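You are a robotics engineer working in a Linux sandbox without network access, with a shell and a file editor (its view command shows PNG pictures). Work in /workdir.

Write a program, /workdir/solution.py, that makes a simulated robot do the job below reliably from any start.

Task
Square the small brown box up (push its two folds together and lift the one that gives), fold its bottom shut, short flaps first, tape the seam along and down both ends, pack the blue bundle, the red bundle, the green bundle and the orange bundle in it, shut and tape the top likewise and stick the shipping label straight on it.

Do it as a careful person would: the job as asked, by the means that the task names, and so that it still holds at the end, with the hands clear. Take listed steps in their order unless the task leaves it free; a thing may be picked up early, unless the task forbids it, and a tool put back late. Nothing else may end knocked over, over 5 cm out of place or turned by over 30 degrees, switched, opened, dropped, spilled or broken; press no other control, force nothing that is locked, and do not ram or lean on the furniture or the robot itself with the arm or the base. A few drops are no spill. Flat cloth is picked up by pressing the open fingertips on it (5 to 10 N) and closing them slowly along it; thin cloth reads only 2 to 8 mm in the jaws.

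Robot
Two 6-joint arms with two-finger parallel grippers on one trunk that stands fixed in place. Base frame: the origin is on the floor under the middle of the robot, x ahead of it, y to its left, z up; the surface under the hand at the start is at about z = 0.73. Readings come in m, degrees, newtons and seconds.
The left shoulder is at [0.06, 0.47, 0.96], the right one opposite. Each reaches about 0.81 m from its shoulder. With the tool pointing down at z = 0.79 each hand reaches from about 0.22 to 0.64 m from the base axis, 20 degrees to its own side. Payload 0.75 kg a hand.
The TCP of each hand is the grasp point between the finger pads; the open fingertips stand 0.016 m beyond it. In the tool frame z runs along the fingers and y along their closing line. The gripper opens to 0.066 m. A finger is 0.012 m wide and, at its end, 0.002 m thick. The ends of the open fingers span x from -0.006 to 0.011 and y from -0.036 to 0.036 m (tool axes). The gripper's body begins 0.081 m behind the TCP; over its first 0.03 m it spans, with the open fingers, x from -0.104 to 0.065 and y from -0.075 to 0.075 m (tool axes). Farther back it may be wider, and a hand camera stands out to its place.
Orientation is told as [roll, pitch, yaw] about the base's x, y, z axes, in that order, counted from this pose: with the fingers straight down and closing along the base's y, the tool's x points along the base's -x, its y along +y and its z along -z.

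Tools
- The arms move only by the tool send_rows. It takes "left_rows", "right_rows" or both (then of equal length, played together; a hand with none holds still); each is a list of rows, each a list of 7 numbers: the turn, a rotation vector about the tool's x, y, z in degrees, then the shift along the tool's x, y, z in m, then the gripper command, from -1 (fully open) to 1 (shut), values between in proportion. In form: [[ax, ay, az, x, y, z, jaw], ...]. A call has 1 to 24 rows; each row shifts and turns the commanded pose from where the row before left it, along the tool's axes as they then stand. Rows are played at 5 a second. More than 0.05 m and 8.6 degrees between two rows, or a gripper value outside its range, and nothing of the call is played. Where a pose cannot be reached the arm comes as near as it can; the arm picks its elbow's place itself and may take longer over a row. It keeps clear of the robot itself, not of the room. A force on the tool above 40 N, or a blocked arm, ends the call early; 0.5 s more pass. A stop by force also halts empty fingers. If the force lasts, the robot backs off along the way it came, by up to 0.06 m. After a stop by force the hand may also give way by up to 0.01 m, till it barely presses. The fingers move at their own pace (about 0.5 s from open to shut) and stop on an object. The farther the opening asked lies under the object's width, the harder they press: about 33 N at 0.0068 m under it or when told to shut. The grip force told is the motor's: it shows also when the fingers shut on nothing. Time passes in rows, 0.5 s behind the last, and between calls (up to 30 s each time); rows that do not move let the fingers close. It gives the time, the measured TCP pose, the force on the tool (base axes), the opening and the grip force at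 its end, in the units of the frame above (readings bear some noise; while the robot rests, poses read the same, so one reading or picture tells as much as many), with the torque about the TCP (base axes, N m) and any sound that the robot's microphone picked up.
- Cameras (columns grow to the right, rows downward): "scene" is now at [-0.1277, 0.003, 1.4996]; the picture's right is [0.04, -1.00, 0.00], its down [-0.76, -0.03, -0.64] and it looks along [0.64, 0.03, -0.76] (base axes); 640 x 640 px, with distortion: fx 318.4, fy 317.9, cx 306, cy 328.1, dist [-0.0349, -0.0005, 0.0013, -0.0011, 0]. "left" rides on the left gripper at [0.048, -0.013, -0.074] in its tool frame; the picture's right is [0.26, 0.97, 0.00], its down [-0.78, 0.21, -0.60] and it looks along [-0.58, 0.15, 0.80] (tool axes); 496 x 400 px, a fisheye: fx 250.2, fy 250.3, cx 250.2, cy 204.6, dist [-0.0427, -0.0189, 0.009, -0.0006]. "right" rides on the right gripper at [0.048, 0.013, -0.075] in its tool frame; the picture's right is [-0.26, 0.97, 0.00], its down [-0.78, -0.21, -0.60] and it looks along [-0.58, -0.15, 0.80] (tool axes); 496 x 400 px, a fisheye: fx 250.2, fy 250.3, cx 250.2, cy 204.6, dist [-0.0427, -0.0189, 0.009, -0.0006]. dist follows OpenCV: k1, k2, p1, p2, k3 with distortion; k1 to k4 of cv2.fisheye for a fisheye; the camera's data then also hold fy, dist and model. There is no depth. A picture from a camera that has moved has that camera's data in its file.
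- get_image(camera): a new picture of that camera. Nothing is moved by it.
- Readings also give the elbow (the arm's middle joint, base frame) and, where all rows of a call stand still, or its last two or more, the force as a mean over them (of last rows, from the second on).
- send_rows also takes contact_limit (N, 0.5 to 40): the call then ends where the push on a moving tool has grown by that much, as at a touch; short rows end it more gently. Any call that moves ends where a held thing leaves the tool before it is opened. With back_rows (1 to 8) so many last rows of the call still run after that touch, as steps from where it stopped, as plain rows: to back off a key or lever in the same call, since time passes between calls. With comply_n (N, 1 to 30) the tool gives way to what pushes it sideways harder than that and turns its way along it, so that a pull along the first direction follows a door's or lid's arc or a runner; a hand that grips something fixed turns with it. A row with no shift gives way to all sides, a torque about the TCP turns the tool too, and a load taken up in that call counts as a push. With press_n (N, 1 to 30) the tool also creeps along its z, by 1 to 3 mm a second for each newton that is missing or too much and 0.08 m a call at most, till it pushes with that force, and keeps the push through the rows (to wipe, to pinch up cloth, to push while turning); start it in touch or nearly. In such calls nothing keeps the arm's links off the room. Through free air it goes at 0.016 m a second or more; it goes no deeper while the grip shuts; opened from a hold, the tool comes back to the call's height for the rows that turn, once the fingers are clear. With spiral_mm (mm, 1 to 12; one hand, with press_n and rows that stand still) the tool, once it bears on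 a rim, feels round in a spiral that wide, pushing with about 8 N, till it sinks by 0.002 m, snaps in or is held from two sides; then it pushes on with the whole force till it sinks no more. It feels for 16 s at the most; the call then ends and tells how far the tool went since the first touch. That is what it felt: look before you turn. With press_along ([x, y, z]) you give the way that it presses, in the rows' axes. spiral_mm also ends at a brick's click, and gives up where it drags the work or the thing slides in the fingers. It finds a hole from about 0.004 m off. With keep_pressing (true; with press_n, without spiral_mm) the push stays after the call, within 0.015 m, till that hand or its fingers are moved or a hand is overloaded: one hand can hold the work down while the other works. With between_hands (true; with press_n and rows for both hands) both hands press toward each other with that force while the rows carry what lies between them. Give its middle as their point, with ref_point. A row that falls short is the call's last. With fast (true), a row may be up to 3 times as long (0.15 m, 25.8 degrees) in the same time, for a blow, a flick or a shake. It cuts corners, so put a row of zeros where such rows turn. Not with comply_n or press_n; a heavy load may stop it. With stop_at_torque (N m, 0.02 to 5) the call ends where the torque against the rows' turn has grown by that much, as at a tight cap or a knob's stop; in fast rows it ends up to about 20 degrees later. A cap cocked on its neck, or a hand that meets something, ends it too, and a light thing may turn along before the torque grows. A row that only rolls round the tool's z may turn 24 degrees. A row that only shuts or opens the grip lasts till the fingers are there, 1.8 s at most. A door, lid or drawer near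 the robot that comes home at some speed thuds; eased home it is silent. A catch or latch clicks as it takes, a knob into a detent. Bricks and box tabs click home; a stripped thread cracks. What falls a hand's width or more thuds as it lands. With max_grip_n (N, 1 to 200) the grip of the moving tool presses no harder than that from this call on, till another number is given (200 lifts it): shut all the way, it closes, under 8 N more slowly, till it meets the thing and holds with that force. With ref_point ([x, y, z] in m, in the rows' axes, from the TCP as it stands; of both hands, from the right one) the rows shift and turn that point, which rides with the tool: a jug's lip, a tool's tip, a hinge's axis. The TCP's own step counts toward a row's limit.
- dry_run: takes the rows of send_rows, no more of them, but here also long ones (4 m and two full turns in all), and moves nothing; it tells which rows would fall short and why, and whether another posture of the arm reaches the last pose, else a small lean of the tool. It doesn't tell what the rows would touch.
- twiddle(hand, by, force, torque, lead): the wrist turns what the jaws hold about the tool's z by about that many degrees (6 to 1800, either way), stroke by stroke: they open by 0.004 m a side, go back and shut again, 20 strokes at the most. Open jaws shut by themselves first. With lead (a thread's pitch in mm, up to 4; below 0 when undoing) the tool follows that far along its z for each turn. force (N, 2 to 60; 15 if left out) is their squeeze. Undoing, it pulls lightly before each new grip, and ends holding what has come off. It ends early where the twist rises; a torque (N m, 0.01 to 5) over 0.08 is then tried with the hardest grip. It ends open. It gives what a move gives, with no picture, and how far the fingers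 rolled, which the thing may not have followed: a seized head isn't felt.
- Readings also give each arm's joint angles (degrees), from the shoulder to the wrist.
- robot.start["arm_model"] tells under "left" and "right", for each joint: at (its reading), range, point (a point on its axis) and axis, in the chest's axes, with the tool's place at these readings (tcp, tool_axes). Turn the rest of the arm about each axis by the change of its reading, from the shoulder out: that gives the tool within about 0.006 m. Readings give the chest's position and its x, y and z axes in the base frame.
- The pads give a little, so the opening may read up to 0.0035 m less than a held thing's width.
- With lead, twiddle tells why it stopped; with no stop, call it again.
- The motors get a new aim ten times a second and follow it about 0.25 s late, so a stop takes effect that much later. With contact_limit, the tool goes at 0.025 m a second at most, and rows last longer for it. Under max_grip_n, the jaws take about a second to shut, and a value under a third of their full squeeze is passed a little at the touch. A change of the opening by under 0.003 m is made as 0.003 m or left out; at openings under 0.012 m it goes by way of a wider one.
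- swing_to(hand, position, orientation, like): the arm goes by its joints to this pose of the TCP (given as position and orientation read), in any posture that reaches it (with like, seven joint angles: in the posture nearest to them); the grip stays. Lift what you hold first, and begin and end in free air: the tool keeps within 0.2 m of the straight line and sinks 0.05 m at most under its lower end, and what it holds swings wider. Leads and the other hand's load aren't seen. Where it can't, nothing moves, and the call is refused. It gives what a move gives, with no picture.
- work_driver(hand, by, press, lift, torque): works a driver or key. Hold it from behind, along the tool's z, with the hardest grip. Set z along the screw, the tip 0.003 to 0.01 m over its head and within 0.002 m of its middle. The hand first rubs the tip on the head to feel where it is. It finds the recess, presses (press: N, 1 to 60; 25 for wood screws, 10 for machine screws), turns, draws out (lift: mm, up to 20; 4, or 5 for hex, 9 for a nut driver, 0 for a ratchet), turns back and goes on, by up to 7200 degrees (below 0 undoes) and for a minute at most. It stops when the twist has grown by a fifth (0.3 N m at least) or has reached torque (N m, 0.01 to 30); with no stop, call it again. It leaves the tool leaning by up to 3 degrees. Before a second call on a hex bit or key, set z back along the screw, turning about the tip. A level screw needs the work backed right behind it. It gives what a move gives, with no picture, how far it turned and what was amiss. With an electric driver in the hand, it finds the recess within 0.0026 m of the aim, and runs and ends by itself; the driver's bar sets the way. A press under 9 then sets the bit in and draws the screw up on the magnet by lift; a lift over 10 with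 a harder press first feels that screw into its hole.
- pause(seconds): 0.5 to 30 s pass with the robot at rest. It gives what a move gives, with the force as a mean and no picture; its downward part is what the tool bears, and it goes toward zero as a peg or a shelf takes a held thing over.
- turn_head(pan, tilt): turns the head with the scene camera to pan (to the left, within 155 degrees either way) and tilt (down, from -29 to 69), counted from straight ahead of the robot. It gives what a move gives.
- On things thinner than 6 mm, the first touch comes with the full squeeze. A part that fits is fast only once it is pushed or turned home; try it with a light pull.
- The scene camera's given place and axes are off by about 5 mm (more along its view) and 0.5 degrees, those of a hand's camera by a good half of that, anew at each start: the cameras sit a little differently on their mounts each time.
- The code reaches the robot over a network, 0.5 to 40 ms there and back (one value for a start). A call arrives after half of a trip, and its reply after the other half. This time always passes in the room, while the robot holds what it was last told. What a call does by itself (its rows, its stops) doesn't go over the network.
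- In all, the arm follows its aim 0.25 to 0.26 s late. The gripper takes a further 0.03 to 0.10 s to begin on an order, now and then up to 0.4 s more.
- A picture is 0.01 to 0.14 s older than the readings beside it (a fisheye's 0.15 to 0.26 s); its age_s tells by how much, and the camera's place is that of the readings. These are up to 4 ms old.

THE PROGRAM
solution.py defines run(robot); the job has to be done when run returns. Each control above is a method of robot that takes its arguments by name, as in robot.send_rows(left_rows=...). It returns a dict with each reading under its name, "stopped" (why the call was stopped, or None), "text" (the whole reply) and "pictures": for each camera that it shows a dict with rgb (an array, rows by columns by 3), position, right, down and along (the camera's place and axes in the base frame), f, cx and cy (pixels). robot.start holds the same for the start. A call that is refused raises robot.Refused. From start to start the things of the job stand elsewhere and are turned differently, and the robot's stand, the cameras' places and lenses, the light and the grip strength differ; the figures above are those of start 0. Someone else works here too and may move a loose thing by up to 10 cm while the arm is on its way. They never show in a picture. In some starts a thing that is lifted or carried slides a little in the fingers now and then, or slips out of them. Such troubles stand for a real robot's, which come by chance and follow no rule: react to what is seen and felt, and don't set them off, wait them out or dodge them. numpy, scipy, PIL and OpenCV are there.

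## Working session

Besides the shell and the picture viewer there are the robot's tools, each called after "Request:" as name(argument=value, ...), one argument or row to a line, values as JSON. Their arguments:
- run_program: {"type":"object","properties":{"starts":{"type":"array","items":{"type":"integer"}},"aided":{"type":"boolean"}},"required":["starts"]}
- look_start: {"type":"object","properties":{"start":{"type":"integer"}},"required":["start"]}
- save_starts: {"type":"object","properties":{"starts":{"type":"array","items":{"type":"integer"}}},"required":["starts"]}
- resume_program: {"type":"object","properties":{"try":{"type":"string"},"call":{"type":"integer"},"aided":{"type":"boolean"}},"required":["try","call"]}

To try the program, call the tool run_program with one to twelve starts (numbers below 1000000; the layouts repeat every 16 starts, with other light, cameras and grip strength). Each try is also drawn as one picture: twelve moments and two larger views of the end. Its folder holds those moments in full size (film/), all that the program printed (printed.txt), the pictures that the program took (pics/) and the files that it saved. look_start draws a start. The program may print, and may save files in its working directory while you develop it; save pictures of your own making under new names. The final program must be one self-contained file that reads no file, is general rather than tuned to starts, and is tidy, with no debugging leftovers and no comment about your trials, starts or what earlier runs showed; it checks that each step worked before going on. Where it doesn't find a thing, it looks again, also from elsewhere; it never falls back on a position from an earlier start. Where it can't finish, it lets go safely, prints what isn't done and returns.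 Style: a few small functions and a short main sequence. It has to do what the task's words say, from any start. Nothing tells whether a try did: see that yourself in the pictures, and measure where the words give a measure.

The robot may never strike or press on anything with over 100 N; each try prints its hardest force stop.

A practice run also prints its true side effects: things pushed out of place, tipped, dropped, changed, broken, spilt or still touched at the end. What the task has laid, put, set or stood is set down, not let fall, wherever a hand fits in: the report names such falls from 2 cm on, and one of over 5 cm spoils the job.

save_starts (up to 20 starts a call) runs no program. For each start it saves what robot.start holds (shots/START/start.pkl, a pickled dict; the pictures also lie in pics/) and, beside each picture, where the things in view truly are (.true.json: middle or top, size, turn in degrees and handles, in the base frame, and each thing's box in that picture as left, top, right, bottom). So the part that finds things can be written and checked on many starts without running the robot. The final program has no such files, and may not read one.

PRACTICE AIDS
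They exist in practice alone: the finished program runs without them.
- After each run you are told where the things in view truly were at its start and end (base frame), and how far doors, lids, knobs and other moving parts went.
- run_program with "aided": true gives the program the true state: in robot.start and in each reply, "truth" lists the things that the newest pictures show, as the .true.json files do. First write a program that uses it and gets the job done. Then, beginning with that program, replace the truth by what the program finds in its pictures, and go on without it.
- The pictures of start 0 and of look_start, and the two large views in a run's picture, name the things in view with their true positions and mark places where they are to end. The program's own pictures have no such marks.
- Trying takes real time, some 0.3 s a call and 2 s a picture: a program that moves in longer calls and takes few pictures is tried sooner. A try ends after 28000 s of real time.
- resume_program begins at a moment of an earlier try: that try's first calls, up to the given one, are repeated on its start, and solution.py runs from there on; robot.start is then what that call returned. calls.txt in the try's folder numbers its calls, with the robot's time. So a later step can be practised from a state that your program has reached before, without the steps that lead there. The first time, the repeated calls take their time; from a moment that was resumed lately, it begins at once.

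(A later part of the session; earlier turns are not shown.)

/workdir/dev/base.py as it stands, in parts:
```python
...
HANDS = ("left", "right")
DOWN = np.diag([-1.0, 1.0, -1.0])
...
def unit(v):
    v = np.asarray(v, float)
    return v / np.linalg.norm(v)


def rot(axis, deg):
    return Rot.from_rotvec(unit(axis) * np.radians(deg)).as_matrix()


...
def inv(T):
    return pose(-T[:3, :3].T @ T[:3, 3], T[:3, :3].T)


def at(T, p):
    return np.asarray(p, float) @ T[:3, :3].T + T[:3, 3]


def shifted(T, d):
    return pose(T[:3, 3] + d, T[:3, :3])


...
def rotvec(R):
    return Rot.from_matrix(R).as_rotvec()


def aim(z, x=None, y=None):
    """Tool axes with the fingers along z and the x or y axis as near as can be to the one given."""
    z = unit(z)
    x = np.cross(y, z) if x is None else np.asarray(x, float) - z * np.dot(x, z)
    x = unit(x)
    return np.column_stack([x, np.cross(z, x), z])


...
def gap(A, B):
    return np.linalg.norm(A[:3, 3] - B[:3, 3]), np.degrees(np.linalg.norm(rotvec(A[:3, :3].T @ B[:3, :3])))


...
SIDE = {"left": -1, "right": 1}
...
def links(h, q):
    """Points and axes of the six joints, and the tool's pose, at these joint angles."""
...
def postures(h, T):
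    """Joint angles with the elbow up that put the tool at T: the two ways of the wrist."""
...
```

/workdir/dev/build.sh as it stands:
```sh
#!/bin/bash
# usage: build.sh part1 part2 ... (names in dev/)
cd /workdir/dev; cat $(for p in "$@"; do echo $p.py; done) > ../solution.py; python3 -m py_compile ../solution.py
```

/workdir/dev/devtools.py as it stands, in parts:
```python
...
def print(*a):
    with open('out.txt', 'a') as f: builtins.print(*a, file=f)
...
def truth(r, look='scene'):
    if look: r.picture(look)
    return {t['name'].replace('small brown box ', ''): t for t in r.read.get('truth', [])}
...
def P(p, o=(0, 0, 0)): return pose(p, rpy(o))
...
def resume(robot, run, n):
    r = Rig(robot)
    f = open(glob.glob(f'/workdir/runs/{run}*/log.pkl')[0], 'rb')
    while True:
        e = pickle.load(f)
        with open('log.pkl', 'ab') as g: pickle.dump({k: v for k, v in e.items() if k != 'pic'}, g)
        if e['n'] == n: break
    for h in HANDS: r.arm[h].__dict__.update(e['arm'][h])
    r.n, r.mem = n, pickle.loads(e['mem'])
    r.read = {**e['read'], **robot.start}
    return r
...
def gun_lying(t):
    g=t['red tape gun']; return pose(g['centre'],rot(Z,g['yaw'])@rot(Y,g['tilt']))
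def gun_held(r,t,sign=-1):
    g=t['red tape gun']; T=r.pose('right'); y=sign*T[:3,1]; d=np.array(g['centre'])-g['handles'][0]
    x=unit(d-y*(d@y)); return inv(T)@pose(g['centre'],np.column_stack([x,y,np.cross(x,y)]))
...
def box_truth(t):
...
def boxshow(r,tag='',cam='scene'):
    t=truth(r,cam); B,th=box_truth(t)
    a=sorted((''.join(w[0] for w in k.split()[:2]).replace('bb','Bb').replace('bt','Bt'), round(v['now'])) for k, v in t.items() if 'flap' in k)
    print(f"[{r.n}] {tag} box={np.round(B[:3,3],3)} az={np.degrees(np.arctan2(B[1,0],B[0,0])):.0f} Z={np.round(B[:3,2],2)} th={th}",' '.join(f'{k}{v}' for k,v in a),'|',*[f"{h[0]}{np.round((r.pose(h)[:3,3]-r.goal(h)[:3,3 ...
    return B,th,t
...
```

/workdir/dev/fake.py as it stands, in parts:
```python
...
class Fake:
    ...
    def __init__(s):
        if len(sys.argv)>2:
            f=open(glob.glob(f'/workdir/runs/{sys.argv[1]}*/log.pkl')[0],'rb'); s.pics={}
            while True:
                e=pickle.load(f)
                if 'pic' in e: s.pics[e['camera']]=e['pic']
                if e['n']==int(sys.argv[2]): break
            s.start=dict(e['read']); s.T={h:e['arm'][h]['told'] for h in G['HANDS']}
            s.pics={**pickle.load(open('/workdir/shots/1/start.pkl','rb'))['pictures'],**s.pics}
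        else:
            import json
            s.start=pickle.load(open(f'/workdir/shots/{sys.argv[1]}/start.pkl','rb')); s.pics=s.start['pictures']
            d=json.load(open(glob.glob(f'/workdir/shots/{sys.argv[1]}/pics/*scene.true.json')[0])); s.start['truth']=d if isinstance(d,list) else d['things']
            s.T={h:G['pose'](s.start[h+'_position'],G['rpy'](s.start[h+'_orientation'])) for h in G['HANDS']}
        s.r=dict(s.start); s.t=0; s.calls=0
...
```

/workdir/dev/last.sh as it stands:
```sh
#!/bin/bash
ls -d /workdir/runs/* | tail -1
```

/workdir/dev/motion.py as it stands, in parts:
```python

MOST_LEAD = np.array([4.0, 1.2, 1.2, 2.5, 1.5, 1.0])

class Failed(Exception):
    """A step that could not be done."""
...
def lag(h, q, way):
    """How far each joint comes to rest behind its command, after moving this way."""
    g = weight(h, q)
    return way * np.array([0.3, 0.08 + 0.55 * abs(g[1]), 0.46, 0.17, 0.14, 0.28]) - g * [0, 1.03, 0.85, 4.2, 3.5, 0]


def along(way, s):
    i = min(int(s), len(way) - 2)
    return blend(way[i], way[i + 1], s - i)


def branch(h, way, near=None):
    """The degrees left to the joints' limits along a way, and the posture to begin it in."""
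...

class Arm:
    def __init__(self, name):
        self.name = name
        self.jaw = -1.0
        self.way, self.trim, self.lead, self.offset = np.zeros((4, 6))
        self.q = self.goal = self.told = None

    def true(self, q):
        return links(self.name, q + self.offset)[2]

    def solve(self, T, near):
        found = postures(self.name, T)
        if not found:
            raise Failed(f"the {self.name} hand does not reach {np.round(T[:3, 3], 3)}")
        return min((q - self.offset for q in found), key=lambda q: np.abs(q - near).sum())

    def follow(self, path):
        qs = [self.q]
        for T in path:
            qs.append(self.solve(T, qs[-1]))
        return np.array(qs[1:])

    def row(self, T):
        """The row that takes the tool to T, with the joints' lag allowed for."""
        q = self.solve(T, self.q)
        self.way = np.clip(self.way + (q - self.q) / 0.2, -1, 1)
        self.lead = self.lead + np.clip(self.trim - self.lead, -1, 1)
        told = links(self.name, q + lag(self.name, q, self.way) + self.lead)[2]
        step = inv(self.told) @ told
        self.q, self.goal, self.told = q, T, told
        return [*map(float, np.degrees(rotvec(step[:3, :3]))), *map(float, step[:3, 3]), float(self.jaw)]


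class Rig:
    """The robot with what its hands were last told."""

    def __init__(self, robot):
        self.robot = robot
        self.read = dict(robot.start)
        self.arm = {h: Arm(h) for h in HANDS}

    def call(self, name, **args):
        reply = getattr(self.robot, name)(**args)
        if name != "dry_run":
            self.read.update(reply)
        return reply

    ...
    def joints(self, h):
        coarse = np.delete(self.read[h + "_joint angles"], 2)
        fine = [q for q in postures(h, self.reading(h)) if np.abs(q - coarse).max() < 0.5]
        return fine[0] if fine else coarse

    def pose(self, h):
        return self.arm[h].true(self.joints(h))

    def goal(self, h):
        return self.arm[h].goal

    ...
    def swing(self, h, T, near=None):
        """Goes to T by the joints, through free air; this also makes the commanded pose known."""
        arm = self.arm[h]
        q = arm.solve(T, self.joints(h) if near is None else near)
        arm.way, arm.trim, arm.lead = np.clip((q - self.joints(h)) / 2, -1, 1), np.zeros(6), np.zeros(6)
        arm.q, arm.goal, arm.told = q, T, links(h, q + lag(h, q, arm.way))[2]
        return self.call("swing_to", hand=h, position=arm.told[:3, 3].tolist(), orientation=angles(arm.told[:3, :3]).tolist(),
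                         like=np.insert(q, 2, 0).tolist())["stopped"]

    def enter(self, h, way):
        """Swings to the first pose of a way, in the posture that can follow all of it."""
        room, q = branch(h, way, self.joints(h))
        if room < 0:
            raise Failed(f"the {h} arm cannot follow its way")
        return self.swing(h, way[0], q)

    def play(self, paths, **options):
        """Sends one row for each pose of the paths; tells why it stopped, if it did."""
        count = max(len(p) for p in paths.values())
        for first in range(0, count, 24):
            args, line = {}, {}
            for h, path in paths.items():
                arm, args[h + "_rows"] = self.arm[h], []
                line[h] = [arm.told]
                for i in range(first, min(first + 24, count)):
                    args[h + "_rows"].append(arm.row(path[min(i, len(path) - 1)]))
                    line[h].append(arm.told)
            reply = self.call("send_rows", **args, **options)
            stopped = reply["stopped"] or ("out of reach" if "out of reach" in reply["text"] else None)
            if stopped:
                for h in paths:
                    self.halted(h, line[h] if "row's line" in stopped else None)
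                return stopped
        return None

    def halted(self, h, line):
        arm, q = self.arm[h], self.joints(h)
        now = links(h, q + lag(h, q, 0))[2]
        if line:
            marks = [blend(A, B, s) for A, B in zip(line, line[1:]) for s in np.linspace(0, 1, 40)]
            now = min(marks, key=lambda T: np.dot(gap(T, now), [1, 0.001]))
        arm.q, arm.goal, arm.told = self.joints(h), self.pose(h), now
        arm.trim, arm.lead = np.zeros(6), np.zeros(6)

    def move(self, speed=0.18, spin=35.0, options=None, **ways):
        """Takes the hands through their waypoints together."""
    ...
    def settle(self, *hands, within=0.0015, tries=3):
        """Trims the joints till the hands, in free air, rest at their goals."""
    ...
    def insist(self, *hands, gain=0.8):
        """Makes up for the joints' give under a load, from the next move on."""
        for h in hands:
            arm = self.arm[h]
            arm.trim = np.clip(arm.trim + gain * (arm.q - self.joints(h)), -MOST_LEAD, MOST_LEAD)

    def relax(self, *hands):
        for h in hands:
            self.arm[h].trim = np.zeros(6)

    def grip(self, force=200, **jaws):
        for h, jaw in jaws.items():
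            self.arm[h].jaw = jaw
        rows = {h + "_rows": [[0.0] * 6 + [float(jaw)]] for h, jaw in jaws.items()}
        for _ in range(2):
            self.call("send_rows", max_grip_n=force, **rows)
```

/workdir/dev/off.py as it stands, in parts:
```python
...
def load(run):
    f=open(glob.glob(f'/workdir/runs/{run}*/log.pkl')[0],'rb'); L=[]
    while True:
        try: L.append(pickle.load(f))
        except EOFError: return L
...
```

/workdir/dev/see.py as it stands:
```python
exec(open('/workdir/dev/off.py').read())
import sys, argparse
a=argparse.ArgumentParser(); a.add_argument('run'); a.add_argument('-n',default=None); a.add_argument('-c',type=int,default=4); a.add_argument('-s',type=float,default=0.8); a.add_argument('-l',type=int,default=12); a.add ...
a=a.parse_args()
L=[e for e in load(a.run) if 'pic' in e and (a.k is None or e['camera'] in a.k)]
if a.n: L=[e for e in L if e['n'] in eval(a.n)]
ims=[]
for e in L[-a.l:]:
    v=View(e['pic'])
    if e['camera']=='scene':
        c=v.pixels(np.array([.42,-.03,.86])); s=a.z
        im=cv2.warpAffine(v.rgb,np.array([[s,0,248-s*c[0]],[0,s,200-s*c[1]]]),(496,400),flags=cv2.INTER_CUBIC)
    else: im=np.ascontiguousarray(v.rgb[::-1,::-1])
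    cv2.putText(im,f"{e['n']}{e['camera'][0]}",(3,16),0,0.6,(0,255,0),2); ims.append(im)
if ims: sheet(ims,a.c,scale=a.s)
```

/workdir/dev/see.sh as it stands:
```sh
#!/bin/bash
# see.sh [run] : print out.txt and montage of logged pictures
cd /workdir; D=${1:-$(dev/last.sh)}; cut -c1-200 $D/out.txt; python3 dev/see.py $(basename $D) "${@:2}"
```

View /tmp/m.png

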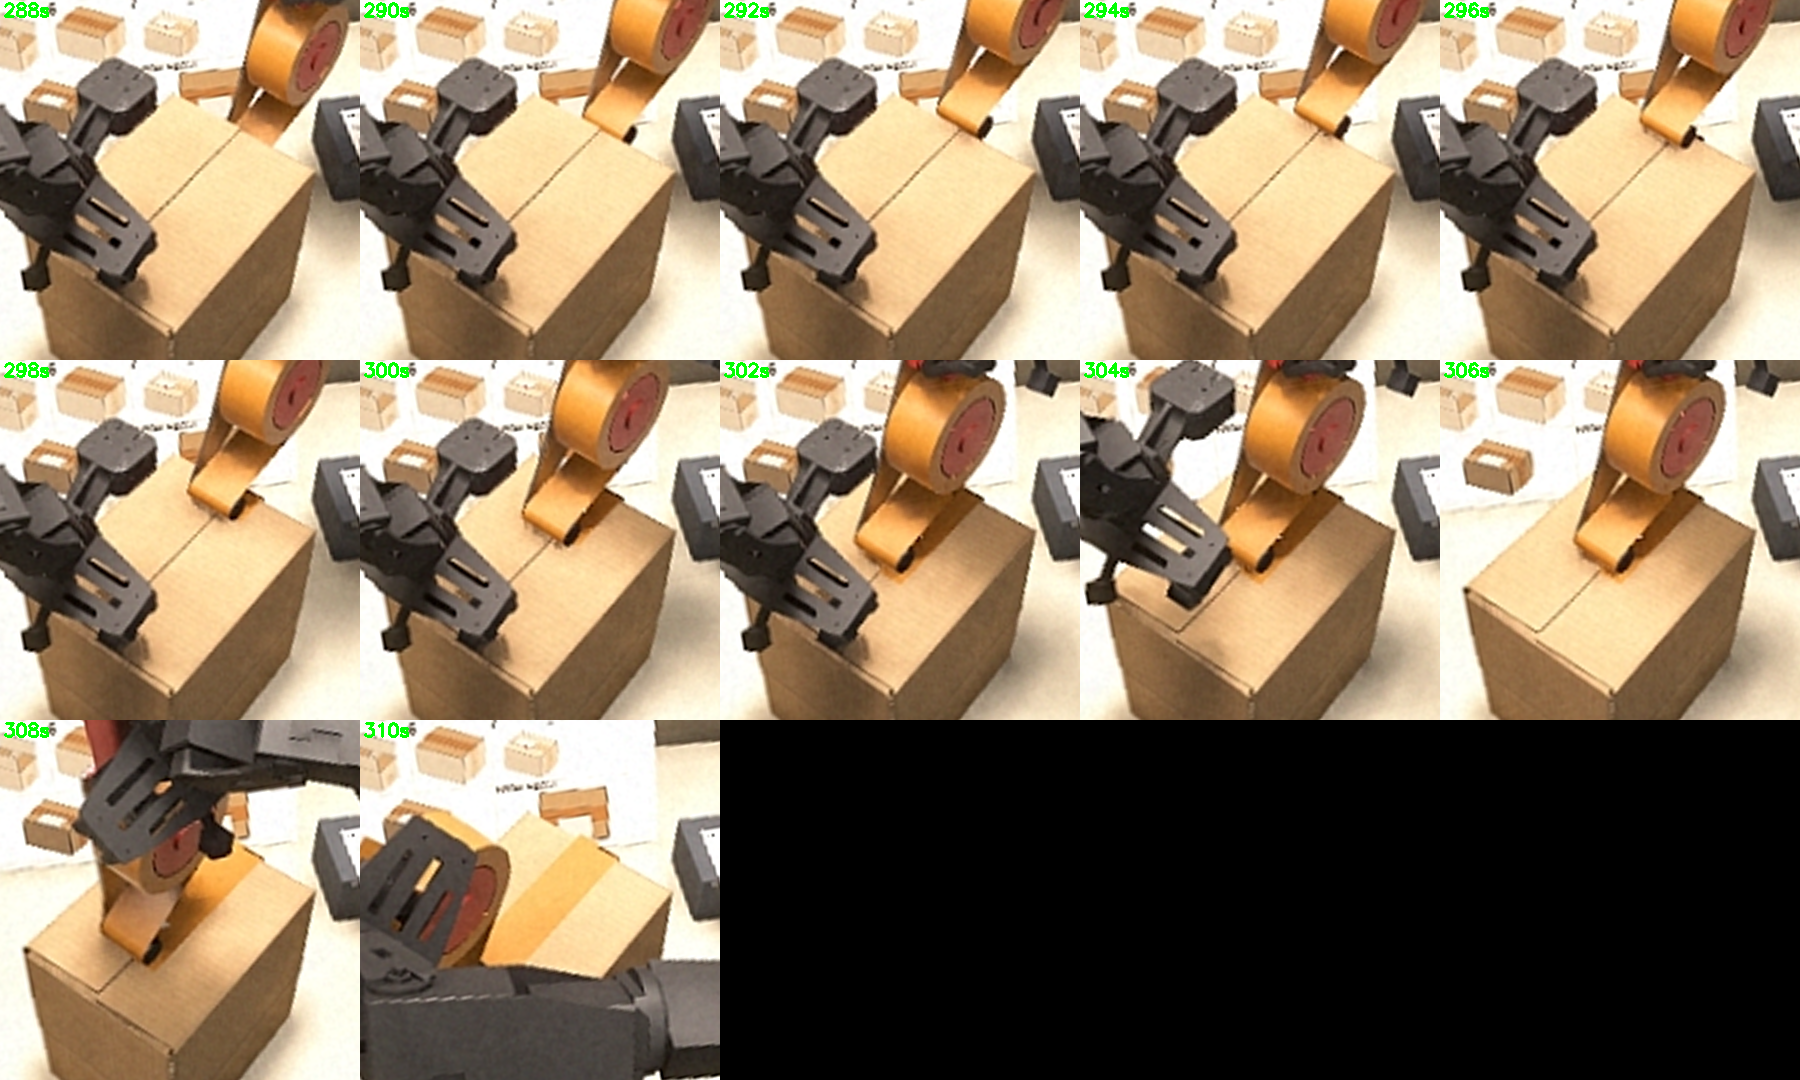

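```bash
cd /workdir
cat > /tmp/r.py <<'E'
exec(open('/workdir/dev/off.py').read())
ROLLER=np.array([0.140,-0.050,0])
def gun_at(p,t,tilt):
    t=unit(t); k=np.cross(Z,t); R=rot(k,tilt)@np.column_stack([-Z,-t,k]); return pose(np.array(p)-R@ROLLER,R)
H=pickle.loads([e for e in load('041') if e['n']==306][0]['mem'])['H']; print(H)
for top in (.936,.855):
  for cx,cy in ((.357,-.063),(.38,-.063),(.40,-.063),(.38,-.10),(.42,-.03)):
    out=[]
    for az in (130,135,140,145,150,160):
        d=rot(Z,az)@X; c=np.array([cx,cy,top])
        way=[gun_at(c+x*d+[0,0,z],d,t)@inv(H) for x,z,t in [(-.15,-.05,-10),(-.12,0.01,-10),(0,.01,-5),(.11,.01,45),(.125,0,62),(.125,-.055,64)]]
        room,q=branch('right',way); w=way[-1][:3,3]-.2*way[-1][:3,2]
        out.append(f'{az}:{room:.0f}({w[0]:.2f},{w[1]:.2f},{w[2]:.2f})')
    print(top,cx,cy,*out)
E
python3 /tmp/r.py; python3 - <<'E'
import pickle
s=pickle.load(open('/workdir/shots/1/start.pkl','rb')); print({k:v for k,v in s['arm_model'].items() if k not in ('left','right')}); print(s['arm_model']['right'])
E
```

```text
[[ 0.7141  0.      0.7     0.0292]
 [ 0.     -1.      0.     -0.016 ]
 [ 0.7    -0.     -0.7141  0.0302]
 [ 0.      0.      0.      1.    ]]
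0.936 0.357 -0.063 130:-99(-0.01,0.15,1.05) 135:-99(-0.03,0.12,1.05) 140:20(-0.04,0.08,1.05) 145:28(-0.05,0.05,1.05) 150:35(-0.06,0.01,1.05) 160:30(-0.07,-0.06,1.05)
0.936 0.38 -0.063 130:-99(0.01,0.15,1.05) 135:-99(-0.00,0.12,1.05) 140:21(-0.02,0.08,1.05) 145:29(-0.03,0.05,1.05) 150:36(-0.04,0.01,1.05) 160:18(-0.04,-0.06,1.05)
0.936 0.4 -0.063 130:-99(0.03,0.15,1.05) 135:-4(0.02,0.12,1.05) 140:22(0.00,0.08,1.05) 145:30(-0.01,0.05,1.05) 150:32(-0.02,0.01,1.05) 160:-2(-0.02,-0.06,1.05)
0.936 0.38 -0.1 130:6(0.01,0.11,1.05) 135:22(-0.00,0.08,1.05) 140:30(-0.02,0.05,1.05) 145:36(-0.03,0.01,1.05) 150:42(-0.04,-0.02,1.05) 160:27(-0.04,-0.10,1.05)
0.936 0.42 -0.03 130:-99(0.05,0.18,1.05) 135:-99(0.04,0.15,1.05) 140:-0(0.02,0.12,1.05) 145:23(0.01,0.08,1.05) 150:14(0.00,0.05,1.05) 160:-99(-0.00,-0.03,1.05)
0.855 0.357 -0.063 130:-99(-0.01,0.15,0.97) 135:4(-0.03,0.12,0.97) 140:14(-0.04,0.08,0.97) 145:21(-0.05,0.05,0.97) 150:27(-0.06,0.01,0.97) 160:36(-0.07,-0.06,0.97)
0.855 0.38 -0.063 130:-99(0.01,0.15,0.97) 135:5(-0.00,0.12,0.97) 140:15(-0.02,0.08,0.97) 145:22(-0.03,0.05,0.97) 150:28(-0.04,0.01,0.97) 160:32(-0.04,-0.06,0.97)
0.855 0.4 -0.063 130:-99(0.03,0.15,0.97) 135:6(0.02,0.12,0.97) 140:16(0.00,0.08,0.97) 145:23(-0.01,0.05,0.97) 150:29(-0.02,0.01,0.97) 160:26(-0.02,-0.06,0.97)
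0.855 0.38 -0.1 130:7(0.01,0.11,0.97) 135:16(-0.00,0.08,0.97) 140:23(-0.02,0.05,0.97) 145:28(-0.03,0.01,0.97) 150:33(-0.04,-0.02,0.97) 160:34(-0.04,-0.10,0.97)
0.855 0.42 -0.03 130:-99(0.05,0.18,0.97) 135:-99(0.04,0.15,0.97) 140:6(0.02,0.12,0.97) 145:16(0.01,0.08,0.97) 150:23(0.00,0.05,0.97) 160:6(-0.00,-0.03,0.97)
{}
{'at': [54.36, 27.98, 0.0, 56.82, 0.06, 96.64, 53.89], 'range': [[-175.0, 175.0], [-104.0, 70.0], [0.0, 0.0], [2.0, 178.0], [-175.0, 175.0], [-105.0, 126.0], [-175.0, 175.0]], 'point': [[0.06, -0.47, -0.0481], [0.06, -0.47, 0.0], [0.06, -0.47, 0.0], [0.1726, -0.3129, 0.237], [0.2887, -0.151, 0.2551], [0.3467, -0.0701, 0.2642], [0.3451, -0.0722, 0.1595]], 'axis': [[0.0, 0.0, 1.0], [-0.8127, 0.5827, 0.0], [0.0, 0.0, 0.0], [-0.8127, 0.5827, 0.0], [0.5803, 0.8094, 0.0906], [-0.8128, 0.5826, 0.001], [-0.0154, -0.0198, -0.9997]], 'slides': [False, False, False, False, False, False, False], 'tcp': [0.3437, -0.074, 0.0645], 'tool_axes': [[-0.9999, -0.0074, 0.0148], [-0.0077, 0.9998, -0.0197], [-0.0146, -0.0198, -0.9997]]}
```

```bash
cd /workdir
cat > dev/steps.py <<'E'


TABLE, CARD, FLAP = 0.73, 0.0035, 0.082
HALF = np.array([0.11, 0.0825, 0.061])
SHORT, LONG = 0, 1
LID = HALF[2] + CARD / 2
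ROLLER, ROLLER_RADIUS = np.array([0.140, -0.050, 0]), 0.0115


def flap_point(kind, side, angle, out, along_hinge=0.0, lift=CARD / 2):
    """A point of an upper flap's outer face in the box's frame, this far out from its hinge."""
    a, n = np.radians(angle), side * np.eye(3)[kind]
    hinge = n * (HALF[kind] + CARD / 2) + Z * (0.061 if kind == LONG else 0.057) + along_hinge * np.eye(3)[1 - kind]
    return hinge + out * (Z * np.cos(a) - n * np.sin(a)) + lift * (n * np.cos(a) + Z * np.sin(a))


def tip(p, R):
    return pose(np.asarray(p, float) - 0.016 * R[:, 2], R)


def leaning(toward, deg):
    """The fingers' direction when the hand leans this far from upright toward a level direction."""
    return -unit(toward) * np.sin(np.radians(deg)) - Z * np.cos(np.radians(deg))


def jaw_for(opening):
    return float(np.clip(1 - opening / 0.033, -1, 1))


def easiest(h, ways, enough=10):
    """The first of these ways that leaves the arm's joints enough room, or else the roomiest."""
    tried = []
    for way in ways:
        tried.append((branch(h, way)[0], way))
        if tried[-1][0] >= enough:
            break
    return max(tried, key=lambda t: t[0])[1]


def on_flap(box, kind, side, angle, lean, opening, out, flip=1, aside=0, along_hinge=0.0):
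    """The tool with the pad of its outer finger on a flap."""
    n = side * box[:3, kind]
    R = rot(n, aside) @ aim(leaning(n, lean), y=n * flip)
    return pose(at(box, flap_point(kind, side, angle, out, along_hinge)) - R @ [0.003, flip * opening / 2, 0.016], R)


def flap_way(h, box, kind, side, steps, along_hinge=0.0):
    def way(flip, aside):
        poses = [on_flap(box, kind, side, *step, flip, aside, along_hinge) for step in steps]
        return [shifted(poses[0], 0.05 * Z)] + poses
    return easiest(h, (way(flip, aside) for aside in (0, 10, -10, 20, -20, 30, -30) for flip in (1, -1)))


def park(rig, *hands):
    for h in hands or HANDS:
        rig.swing(h, pose([0.33, -0.33 * SIDE[h], 1.07], DOWN), np.array([27, -11, 104, 0, 87, 27]))


def rise(rig, height, *hands):
    rig.relax(*hands)
    rig.move(speed=0.08, **{h: shifted(rig.goal(h), height * Z) for h in hands})


def fold(rig, box, kind, sides, steps):
    """Folds flaps in, each with the hand that it is given to."""
    ways = {h: flap_way(h, box, kind, side, steps) for h, side in sides.items()}
    rig.grip(**{h: jaw_for(steps[0][2]) for h in ways})
    for h, way in ways.items():
        rig.enter(h, way)
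    for i, step in enumerate(steps, 1):
        for h in ways:
            rig.arm[h].jaw = jaw_for(step[2])
        rig.move(speed=0.05, **{h: way[i] for h, way in ways.items()})
        note(rig, str(step))
        if step[0] < 80:
            rig.insist(*ways)
    return ways


LONG_FOLD = [(a, lean, 0.034, 0.06) for a, lean in ((-10, 15), (3, 20), (10, 23), (18, 26), (28, 28), (38, 32), (50, 36), (62, 40))] + [
    (70, 40, 0.025, 0.056), (80, 38, 0.016, 0.052), (88, 36, 0.012, 0.05), (97, 36, 0.012, 0.05)]


def gun_at(box, x, z, tilt):
    """The gun with its roller over the seam, x from the middle and z over the lid, leaning ahead by tilt."""
    R = rot(Y, tilt) @ np.column_stack([-Z, -X, Y])
    return box @ pose([x, 0, LID + z] - R @ ROLLER, R)
E
cat > dev/dev2.py <<'E'

def locate(r,cam='scene'):
    "true box as an upright frame with X to the left"
    B,th=box_truth(truth(r,cam)); x=B[:3,0]*np.sign(B[1,0]) ; x[2]=0
    return pose(B[:3,3],aim(Z,x=x))
def note(r,tag=''):
    try: boxshow(r,tag)
    except Exception as e: print(tag,'no box',e)
def roller(r,box,tag=''):
    t=truth(r)
    if 'red tape gun' in t:
        G=inv(box)@r.pose('right')@gun_held(r,t); print('      roller',np.round((at(G,ROLLER)-[0,0,LID])*1000),'tilt',round(np.degrees(np.arctan2(-G[0,0],-G[2,0]))),end='') if 0 else None
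        tag+=f" roller {np.round((at(G,ROLLER)-[0,0,LID])*1000)} tilt {np.degrees(np.arctan2(-G[0,0],-G[2,0])):.0f}"
    try: boxshow(r,tag,None)
    except Exception as e: print(tag,'no box')
def take_gun(r):
    r.grip(right=-1); r.swing('right',P([0.40,-0.50,0.95])); r.settle('right'); G=gun_lying(truth(r,'right'))
    T=G@pose([-.046,-.017,-.004],rot(Y,-42)@rot(Z,180)@DOWN)
    r.swing('right',shifted(T,[0,0,0.07]),np.array([0,20,140,160,40,0])); r.move(right=T,speed=0.06); r.settle('right')
    r.grip(right=1); r.move(right=shifted(T,[0,0,0.07]),speed=0.05); r.call('pause',seconds=1); H=gun_held(r,truth(r,'right'))
    r.move(right=shifted(T,[0.03,0,0.28])); return G,H
E
cat > dev/e23.py <<'E'
def run(robot):
    r = resume(robot,'037',212)
    box=locate(r); want=pose([0.38,-0.08,box[2,3]],rot(Z,145))
    def way(flip,k):
        G=pose(flap_point(LONG,1,0,0.066,0,0),rot(Y,k)@aim(-Z,y=Y*flip))
        return [shifted(box@G,0.06*Z),box@G,want@G,shifted(want@G,0.06*Z)]
    w=easiest('right',(way(f,k) for k in (0,-10,10) for f in (1,-1)))
    r.enter('right',w); r.move(right=w[1],speed=0.06); r.grip(right=1); r.move(right=w[2],speed=0.04,spin=15); r.settle('right'); note(r); r.grip(right=0); r.move(right=w[3]); note(r)
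    box=locate(r)
    fold(r,box,LONG,dict(left=-1,right=1),LONG_FOLD); r.call('pause',seconds=15); rise(r,0.07,*HANDS); park(r); note(r)
    G,H=take_gun(r); box=locate(r)
    pts=[(-.16,0.02,-10),(-.16,-.05,-10),(-.11,0,-10),(0,0,-10),(.1,0,45),(.125,0,64),(.125,-.055,64)]
    r.enter('right',[gun_at(box,*p)@inv(H) for p in pts]); H=gun_held(r,truth(r)); r.mem=dict(G=G,H=H,box=box)
    d=box[:3,0]; way=[tip(at(box,[0.085,0,LID+z]),aim(leaning(d,25),x=d)) for z in (0.08,-0.012)]
    r.grip(left=-1); r.enter('left',way); r.settle('left'); r.move(left=way[1],speed=0.05); note(r)
    def go(*pts,speed=0.04):
        r.move(right=[gun_at(box,*p)@inv(H) for p in pts],speed=speed,spin=20); roller(r,box,str(pts[-1]))
    go((-.15,-.055,-10)); r.settle('right'); go((-.11,-.055,-10)); go((-.11,-.005,-10)); go((-.117,.005,-10),(-.112,.008,-10),(-.10,.006,-10),(-.08,.003,-10),speed=0.02); go((0.0,0.002,-10))
    rise(r,0.06,'left')
    def way(flip,k):
        R=rot(box[:3,1],k)@aim(leaning(-box[:3,1],30),y=flip*box[:3,1])
        return [tip(at(box,[-0.03,-0.06-out,LID+z]),R) for out,z in ((0.03,0.06),(0,0.02),(0,-0.012))]
    w=easiest('left',(way(f,k) for k in (0,10,20) for f in (-1,1))); print(w[0])
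    r.move(left=shifted(r.goal('left'),-0.09*box[:3,1])); r.grip(left=1); r.enter('left',w); r.move(left=w[1:],speed=0.05); note(r)
    go((.05,.002,15)); go((.10,.003,45))
E
dev/build.sh base motion devtools steps dev2 e23; python3 dev/fake.py 037 212
```

```text
Traceback (most recent call last):
  File "/workdir/dev/fake.py", line 51, in <module>
    f=Fake(); G['run'](f); print('dry ok: calls',f.calls,'time',round(f.t))
              ~~~~~~~~^^^
  File "/workdir/solution.py", line 555, in run
    G,H=take_gun(r); box=locate(r)
        ~~~~~~~~^^^
  File "/workdir/solution.py", line 540, in take_gun
    r.grip(right=-1); r.swing('right',P([0.40,-0.50,0.95])); r.settle('right'); G=gun_lying(truth(r,'right'))
                                                                                  ~~~~~~~~~^^^^^^^^^^^^^^^^^^
  File "/workdir/solution.py", line 392, in gun_lying
    g=t['red tape gun']; return pose(g['centre'],rot(Z,g['yaw'])@rot(Y,g['tilt']))
      ~^^^^^^^^^^^^^^^^
KeyError: 'red tape gun'
```

```bash
cd /workdir; python3 - <<'E'
s=open('dev/fake.py').read()
s=s.replace("""                if 'pic' in e: s.pics[e['camera']]=e['pic']
""","""                if 'pic' in e: s.pics[e['camera']]=e['pic']
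                for t in e['read'].get('truth',[]):
                    if 'box' not in t['name']: seen[t['name']]=t
""").replace("s.pics={}\n","s.pics={}; seen={'red tape gun':dict(name='red tape gun',centre=[.45,-.493,.759],yaw=5,tilt=0,handles=[[.36,-.5,.759]])}\n")
s=s.replace("s.start=dict(e['read']);","s.start=dict(e['read']); s.start['truth']=[t for t in s.start['truth'] if 'box' in t['name']]+list(seen.values());")
open('dev/fake.py','w').write(s)
s=open('dev/devtools.py').read()
s=s.replace("    g=t['red tape gun']; T=r.pose('right');","    if type(r.robot).__name__=='Fake': return np.array([[.7141,0,.7,.0292],[0,-1,0,-.016],[.7,0,-.7141,.0302],[0,0,0,1]])\n    g=t['red tape gun']; T=r.pose('right');")
open('dev/devtools.py','w').write(s)
E
dev/build.sh base motion devtools steps dev2 e23; python3 dev/fake.py 037 212
```

```text
Traceback (most recent call last):
  File "/workdir/dev/fake.py", line 53, in <module>
    f=Fake(); G['run'](f); print('dry ok: calls',f.calls,'time',round(f.t))
              ~~~~~~~~^^^
  File "/workdir/solution.py", line 558, in run
    r.enter('right',[gun_at(box,*p)@inv(H) for p in pts]); H=gun_held(r,truth(r)); r.mem=dict(G=G,H=H,box=box)
    ~~~~~~~^^^^^^^^^^^^^^^^^^^^^^^^^^^^^^^^^^^^^^^^^^^^^^
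  File "/workdir/solution.py", line 237, in enter
    raise Failed(f"the {h} arm cannot follow its way")
<run_path>.Failed: the right arm cannot follow its way
```

```bash
cd /workdir; python3 - <<'E'
s=open('dev/dev2.py').read()
s=s.replace("def locate(r,cam='scene'):","def locate(r,expect=None,cam='scene'):").replace("    B,th=box_truth(truth(r,cam));","    if expect is not None and type(r.robot).__name__=='Fake': return expect\n    B,th=box_truth(truth(r,cam));")
open('dev/dev2.py','w').write(s)
s=open('dev/e23.py').read()
s=s.replace("    box=locate(r)\n","    box=locate(r,want)\n").replace("take_gun(r); box=locate(r)","take_gun(r); box=locate(r,want)")
open('dev/e23.py','w').write(s)
E
dev/build.sh base motion devtools steps dev2 e23; python3 dev/fake.py 037 212
```

```text
dry ok: calls 99 time 106
```

Request:
resume_program(
  try="037_start15",
  call=212,
  aided=true,
)

```text
start 15: the program crashed; ended at 246 s after 43 calls; force stops 0; side effects: ship back bottom is still touched; ship front bottom is still touched; picture: runs/042_start15/film.png
truly, at the start (base frame, m): small brown box middle [0.446, 0.022, 0.732], turned -90.0 degrees; blue bundle middle [0.291, 0.351, 0.78], turned -101.0 degrees; small brown box inside top [0.391, 0.022, 0.816], turned -90.0 degrees; red bundle middle [0.411, 0.281, 0.78], turned -86.0 degrees; green bundle middle [0.484, 0.33, 0.78], turned -79.0 degrees; orange bundle middle [0.586, 0.354, 0.78], turned 112.0 degrees; shipping label middle [0.521, -0.34, 0.805], turned -90.0 degrees; small brown box left bottom flap middle [0.347, 0.05, 0.739], turned to 0.0 degrees (shut 90.0, open 0.0); small brown box front bottom flap middle [0.343, 0.022, 0.732], turned to 0.0 degrees (shut 90.0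, open 0.0); small brown box left wall middle [0.446, 0.05, 0.739], turned to 2.0 degrees (shut 90.0, open 0.0); small brown box back bottom flap middle [0.343, -0.142, 0.741], turned to 0.0 degrees (shut 90.0, open 0.0); small brown box back wall middle [0.446, -0.142, 0.741], turned to 178.0 degrees (shut 90.0, open 0.0); small brown box left top flap middle [0.545, 0.05, 0.739], turned to 0.0 degrees (shut 90.0, open 0.0); small brown box front top flap middle [0.549, 0.022, 0.732], turned to 0.0 degrees (shut 90.0, open 0.0); small brown box back top flap middle [0.549, -0.142, 0.741], turned to 0.0 degrees (shut 90.0, open 0.0); leaflet middle [0.735, -0.06, 0.863], turned -90.0 degrees
truly, at the end (base frame, m): small brown box middle [0.317, -0.161, 0.874], turned -39.0 degrees; blue bundle middle [0.291, 0.351, 0.78], turned -101.0 degrees; small brown box inside top [0.37, -0.095, 0.929], turned -39.0 degrees; red bundle middle [0.401, 0.338, 0.78], turned -85.0 degrees; green bundle middle [0.484, 0.33, 0.78], turned -79.0 degrees; orange bundle middle [0.586, 0.354, 0.78], turned 112.0 degrees; shipping label middle [0.521, -0.34, 0.805], turned -90.0 degrees; small brown box back bottom flap middle [0.399, -0.064, 0.934], turned to 90.4 degrees (shut 90.0, open 0.0); small brown box front bottom flap middle [0.343, -0.128, 0.934], turned to 90.4 degrees (shut 90.0, open 0.0); small brown box right bottom flap middle [0.426, -0.14, 0.929], turned to 91.7 degrees (shut 90.0, open 0.0); small brown box left bottom flap middle [0.317, -0.053, 0.929], turned to 92.4 degrees (shut 90.0, open 0.0); small brown box back wall middle [0.426, -0.032, 0.874], turned to 91.2 degrees (shut 90.0, open 0.0); small brown box right wall middle [0.458, -0.167, 0.874], turned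 to 88.8 degrees (shut 90.0, open 0.0); small brown box left wall middle [0.285, -0.026, 0.874], turned to 88.8 degrees (shut 90.0, open 0.0); small brown box back top flap middle [0.425, -0.032, 0.771], turned to 1.2 degrees (shut 90.0, open 0.0); small brown box front top flap middle [0.319, -0.159, 0.771], turned to 3.4 degrees (shut 90.0, open 0.0)
truly, parts that move: small brown box left bottom flap turns from 90 (shut) to 0 (open) degrees: 0 at the start, 0 to 92.5 on the way, 92.4 at the end; small brown box front bottom flap turns from 90 (shut) to 0 (open) degrees: 0 at the start, -1.4 to 90.4 on the way, 90.4 at the end; small brown box left wall turns from 90 (shut) to 0 (open) degrees: 2 at the start, 2 to 90.1 on the way, 88.8 at the end; small brown box back bottom flap turns from 90 (shut) to 0 (open) degrees: 0 at the start, 0 to 90.4 on the way, 90.4 at the end; small brown box back wall turns from 90 (shut) to 0 (open) degrees: 178 at the start, 89.9 to 178 on the way, 91.2 at the end; small brown box left top flap turns from 90 (shut) to 0 (open) degrees: 0 at the start, 0 to 0 on the way, 0 at the end; small brown box front top flap turns from 90 (shut) to 0 (open) degrees: 0 at the start, -0.5 to 6.6 on the way, 3.4 at the end; small brown box back top flap turns from 90 (shut) to 0 (open) degrees: 0 at the start, -1.1 to 1.6 on the way, 1.2 at the end
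Traceback (most recent call last):
  File "solution.py", line 556, in run
    fold(r,box,LONG,dict(left=-1,right=1),LONG_FOLD); r.call('pause',seconds=15); rise(r,0.07,*HANDS); park(r); note(r)
                                                                                  ~~~~^^^^^^^^^^^^^^^
  File "solution.py", line 498, in rise
    rig.move(speed=0.08, **{h: shifted(rig.goal(h), height * Z) for h in hands})
    ~~~~~~~~^^^^^^^^^^^^^^^^^^^^^^^^^^^^^^^^^^^^^^^^^^^^^^^^^^^^^^^^^^^^^^^^^^^^
  File "solution.py", line 281, in move
    return self.play({h: [along(w, s) for s in where] for h, w in ways.items()}, **(options or {}))
           ~~~~~~~~~^^^^^^^^^^^^^^^^^^^^^^^^^^^^^^^^^^^^^^^^^^^^^^^^^^^^^^^^^^^^^^^^^^^^^^^^^^^^^^^
  File "solution.py", line 339, in _played
    out = _play(self, *a, **k); _dump(self); return out
  File "solution.py", line 251, in play
    reply = self.call("send_rows", **args, **options)
  File "solution.py", line 327, in _logged
    reply = _call(self, name, **args)
  File "solution.py", line 196, in call
    reply = getattr(self.robot, name)(**args)
Refused: row 1 steps farther than a row can; nothing moved
```

```bash
cd /workdir; dev/see.sh "" -l 10 -s 0.6 -c 5
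```

```text
[220]  box=[ 0.384 -0.087  0.874] az=141 Z=[-0.01  0.   -1.  ] th=87.9 Bb1 fb2 ft0 lb92 rb92 rt0 | l[-1  1  0] r[0 1 1]
[224]  box=[ 0.384 -0.087  0.874] az=141 Z=[ 0.  0. -1.] th=87.7 Bb1 fb1 ft0 lb92 rb92 rt0 | l[-1  1  0] r[ 3 -2 -3]
[231] (-10, 15, 0.034, 0.06) box=[ 0.384 -0.087  0.874] az=141 Z=[ 0.  0. -1.] th=87.7 Bb1 Bt2 fb1 ft0 lb92 rb92 | l[-2 -1  3] r[ 1 -1  0]
[233] (3, 20, 0.034, 0.06) box=[ 0.384 -0.087  0.874] az=141 Z=[ 0.  0. -1.] th=87.7 Bb1 Bt2 fb1 ft0 lb92 rb92 | l[ 1  2 -1] r[0 0 0]
[235] (10, 23, 0.034, 0.06) box=[ 0.387 -0.083  0.874] az=140 Z=[ 0.  0. -1.] th=87.7 Bb2 Bt2 fb3 ft0 lb92 rb92 | l[ 6  5 -5] r[-1  0  0]
[237] (18, 26, 0.034, 0.06) box=[ 0.388 -0.083  0.874] az=140 Z=[ 0.  0. -1.] th=87.7 Bb6 Bt2 fb10 ft0 lb92 rb92 | l[10  8 -4] r[-1 -1  2]
[239] (28, 28, 0.034, 0.06) box=[ 0.388 -0.085  0.875] az=139 Z=[ 0.01  0.01 -1.  ] th=87.7 Bb12 Bt2 fb25 ft1 lb92 rb92 | l[13  9  2] r[1 0 0]
[241] (38, 32, 0.034, 0.06) box=[ 0.381 -0.093  0.875] az=138 Z=[ 0.01  0.01 -1.  ] th=87.7 Bb19 Bt2 fb46 ft5 lb92 rb92 rt0 | l[9 3 6] r[-1 -1 -5]
[243] (50, 36, 0.034, 0.06) box=[ 0.378 -0.094  0.874] az=139 Z=[ 0.  0. -1.] th=87.7 Bb36 Bt1 fb58 ft6 lb92 rb92 rt0 | l[3 0 5] r[0 2 1]
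[245] (62, 40, 0.034, 0.06) box=[ 0.376 -0.095  0.874] az=139 Z=[ 0.  0. -1.] th=88.0 Bb56 Bt0 fb68 ft7 lb92 rb92 | l[-3 -3  2] r[0 2 4]
[247] (70, 40, 0.025, 0.056) box=[ 0.37  -0.099  0.874] az=141 Z=[ 0.  0. -1.] th=88.2 Bb61 Bt-1 fb76 ft6 lb92 rb92 | l[-12  -9   8] r[1 3 5]
[249] (80, 38, 0.016, 0.052) box=[ 0.369 -0.098  0.874] az=141 Z=[ 0.  0. -1.] th=88.7 Bb80 Bt-1 fb86 ft6 lb92 rb92 | l[-19 -12   2] r[1 2 1]
[251] (88, 36, 0.012, 0.05) box=[ 0.37  -0.098  0.874] az=141 Z=[ 0.  0. -1.] th=88.8 Bb90 Bt0 fb90 ft5 lb92 rb92 | l[-20 -13   1] r[1 2 3]
[253] (97, 36, 0.012, 0.05) box=[ 0.371 -0.096  0.874] az=141 Z=[ 0.  0. -1.] th=88.8 Bb90 Bt1 fb90 ft4 lb92 rb92 | l[-18 -12   8] r[ 3  3 10]
```

View /tmp/m.png

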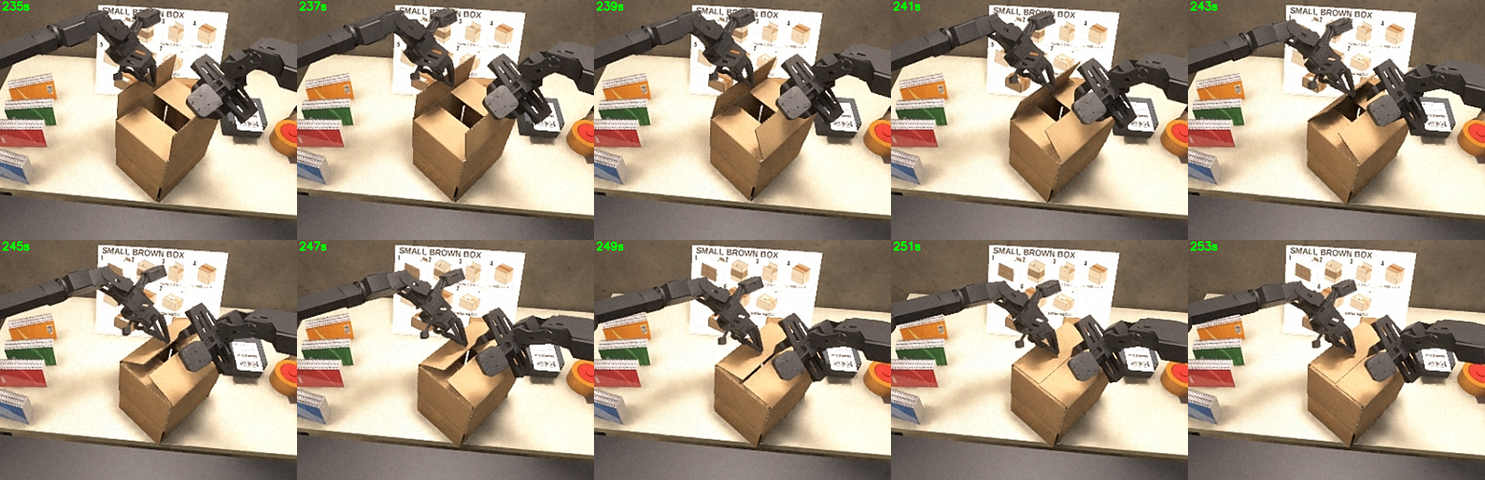

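```bash
cd /workdir; python3 - <<'E'
s=open('dev/motion.py').read()
a=s.index("class Arm:"); b=s.index("class Rig:")
s=s[:a]+'''class Arm:
    def __init__(self, name):
        self.name = name
        self.jaw = self.told_jaw = -1.0
        self.load = np.zeros(3)
        self.way, self.trim, self.lead, self.offset = np.zeros((4, 6))
        self.q = self.goal = self.told = None

    def true(self, q):
        return links(self.name, q + self.offset)[2]

    def solve(self, T, near):
        found = postures(self.name, T)
        if not found:
            raise Failed(f"the {self.name} hand does not reach {np.round(T[:3, 3], 3)}")
        return min((q - self.offset for q in found), key=lambda q: np.abs(q - near).sum())

    def follow(self, path):
        qs = [self.q]
        for T in path:
            qs.append(self.solve(T, qs[-1]))
        return np.array(qs[1:])

    def commands(self, path):
        """The poses to command for a path, with the joints' friction, sag and give under the load allowed for."""
        qs, told = self.follow(path), [self.told]
        points, axes, T = links(self.name, qs[-1])
        lead = self.trim + GIVE * np.einsum("ij,ij->i", np.cross(T[:3, 3] - points, self.load), axes)
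        for i, q in enumerate(qs, 1):
            self.way, self.q = np.clip(self.way + (q - self.q) / 0.2, -1, 1), q
            told.append(links(self.name, q + lag(self.name, q, self.way) + self.lead + (lead - self.lead) * i / len(qs))[2])
        self.goal, self.told, self.lead = path[-1], told[-1], lead
        return told

    def reset(self, q, goal, told):
        self.q, self.goal, self.told = q, goal, told
        self.trim, self.lead, self.load = np.zeros(6), np.zeros(6), np.zeros(3)


def row(A, B, jaw):
    step = inv(A) @ B
    return [*map(float, np.degrees(rotvec(step[:3, :3]))), *map(float, step[:3, 3]), float(jaw)]


'''+s[b:]
s=s.replace("""        arm.way, arm.trim, arm.lead = np.clip((q - self.joints(h)) / 2, -1, 1), np.zeros(6), np.zeros(6)
        arm.q, arm.goal, arm.told = q, T, links(h, q + lag(h, q, arm.way))[2]
""","""        arm.way = np.clip((q - self.joints(h)) / 2, -1, 1)
        arm.reset(q, T, links(h, q + lag(h, q, arm.way))[2])
""")
a=s.index("    def play("); b=s.index("    def halted(")
s=s[:a]+'''    def play(self, paths, **options):
        """Sends rows that take the hands through the poses of their paths; tells why it stopped, if it did."""
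        told = {h: self.arm[h].commands(path) for h, path in paths.items()}
        sizes = np.max([[np.max(np.divide(gap(A, B), [0.048, 8.3])) for A, B in zip(t, t[1:])] for t in told.values()], axis=0)
        marks = np.concatenate([[0]] + [i + np.linspace(0, 1, int(size) + 2)[1:] for i, size in enumerate(sizes)])
        jaws = {h: np.linspace(self.arm[h].told_jaw, self.arm[h].jaw, len(marks)) for h in paths}
        for first in range(0, len(marks) - 1, 24):
            line = {h: [along(t, s) for s in marks[first:first + 25]] for h, t in told.items()}
            rows = {h + "_rows": list(map(row, poses, poses[1:], jaws[h][first + 1:])) for h, poses in line.items()}
            reply = self.call("send_rows", **rows, **options)
            stopped = reply["stopped"] or ("out of reach" if "out of reach" in reply["text"] else None)
            for h in paths:
                self.arm[h].told_jaw = self.arm[h].jaw
                if stopped:
                    self.halted(h, line[h] if "row's line" in stopped else None)
            if stopped:
                return stopped
        return None

'''+s[b:]
s=s.replace("""        arm.q, arm.goal, arm.told = self.joints(h), self.pose(h), now
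        arm.trim, arm.lead = np.zeros(6), np.zeros(6)
""","""        arm.reset(q, self.pose(h), now)
""")
s=s.replace("""            self.arm[h].trim = np.zeros(6)
""","""            self.arm[h].trim, self.arm[h].load = np.zeros(6), np.zeros(3)
""")
s=s.replace("""            self.arm[h].jaw = jaw
""","""            self.arm[h].jaw = self.arm[h].told_jaw = jaw
""")
s=s.replace("MOST_LEAD = np.array([4.0, 1.2, 1.2, 2.5, 1.5, 1.0])","MOST_LEAD = np.array([2.5, 1.0, 1.0, 1.5, 1.2, 1.0])\nGIVE = np.array([0.73, 0.22, 0.25, 1.2, 0.6, 2.5])")
open('dev/motion.py','w').write(s)
s=open('dev/devtools.py').read()
s=s.replace("    for h in HANDS: r.arm[h].__dict__.update(e['arm'][h])\n","    for h in HANDS: r.arm[h].__dict__.update(e['arm'][h]); r.arm[h].told_jaw=r.arm[h].jaw\n")
open('dev/devtools.py','w').write(s)
s=open('dev/steps.py').read()
a=s.index("def fold("); b=s.index("LONG_FOLD")
s=s[:a]+'''def fold(rig, box, kind, sides, steps):
    """Folds flaps in, each with the hand that it is given to."""
    ways = {h: flap_way(h, box, kind, side, steps) for h, side in sides.items()}
    rig.grip(**{h: jaw_for(steps[0][2]) for h in ways})
    for h, way in ways.items():
        rig.enter(h, way)
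    for i, (angle, _, opening, _) in enumerate(steps, 1):
        for h, side in sides.items():
            rig.arm[h].jaw = jaw_for(opening)
            rig.arm[h].load = FLAP_FORCE[kind] * np.clip(angle / 15, 0, 1) * leaning(side * box[:3, kind], 90 - angle)
        rig.move(speed=0.05, **{h: way[i] for h, way in ways.items()})
        note(rig, str(angle) + str([np.round(rig.arm[h].trim, 1) for h in ways]))
        if angle < 80:
            rig.insist(*ways, gain=0.5)
    return ways


FLAP_FORCE = (4.5, 7.0)
'''+s[b:]
open('dev/steps.py','w').write(s)
s=open('dev/e23.py').read()
a=s.index("    r = resume"); b=s.index("    box=locate(r,want)\n")
s=s[:a]+"    r = resume(robot,'042',224); want=pose([0.384,-0.087,0.874],rot(Z,141))\n"+s[b:]
open('dev/e23.py','w').write(s)
E
dev/build.sh base motion devtools steps dev2 e23; python3 dev/fake.py 042 224
```

```text
Traceback (most recent call last):
  File "/workdir/dev/fake.py", line 53, in <module>
    f=Fake(); G['run'](f); print('dry ok: calls',f.calls,'time',round(f.t))
              ~~~~~~~~^^^
  File "/workdir/solution.py", line 577, in run
    r.move(left=shifted(r.goal('left'),-0.09*box[:3,1])); r.grip(left=1); r.enter('left',w); r.move(left=w[1:],speed=0.05); note(r)
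                                                                          ~~~~~~~^^^^^^^^^^
  File "/workdir/solution.py", line 249, in enter
    raise Failed(f"the {h} arm cannot follow its way")
<run_path>.Failed: the left arm cannot follow its way
```

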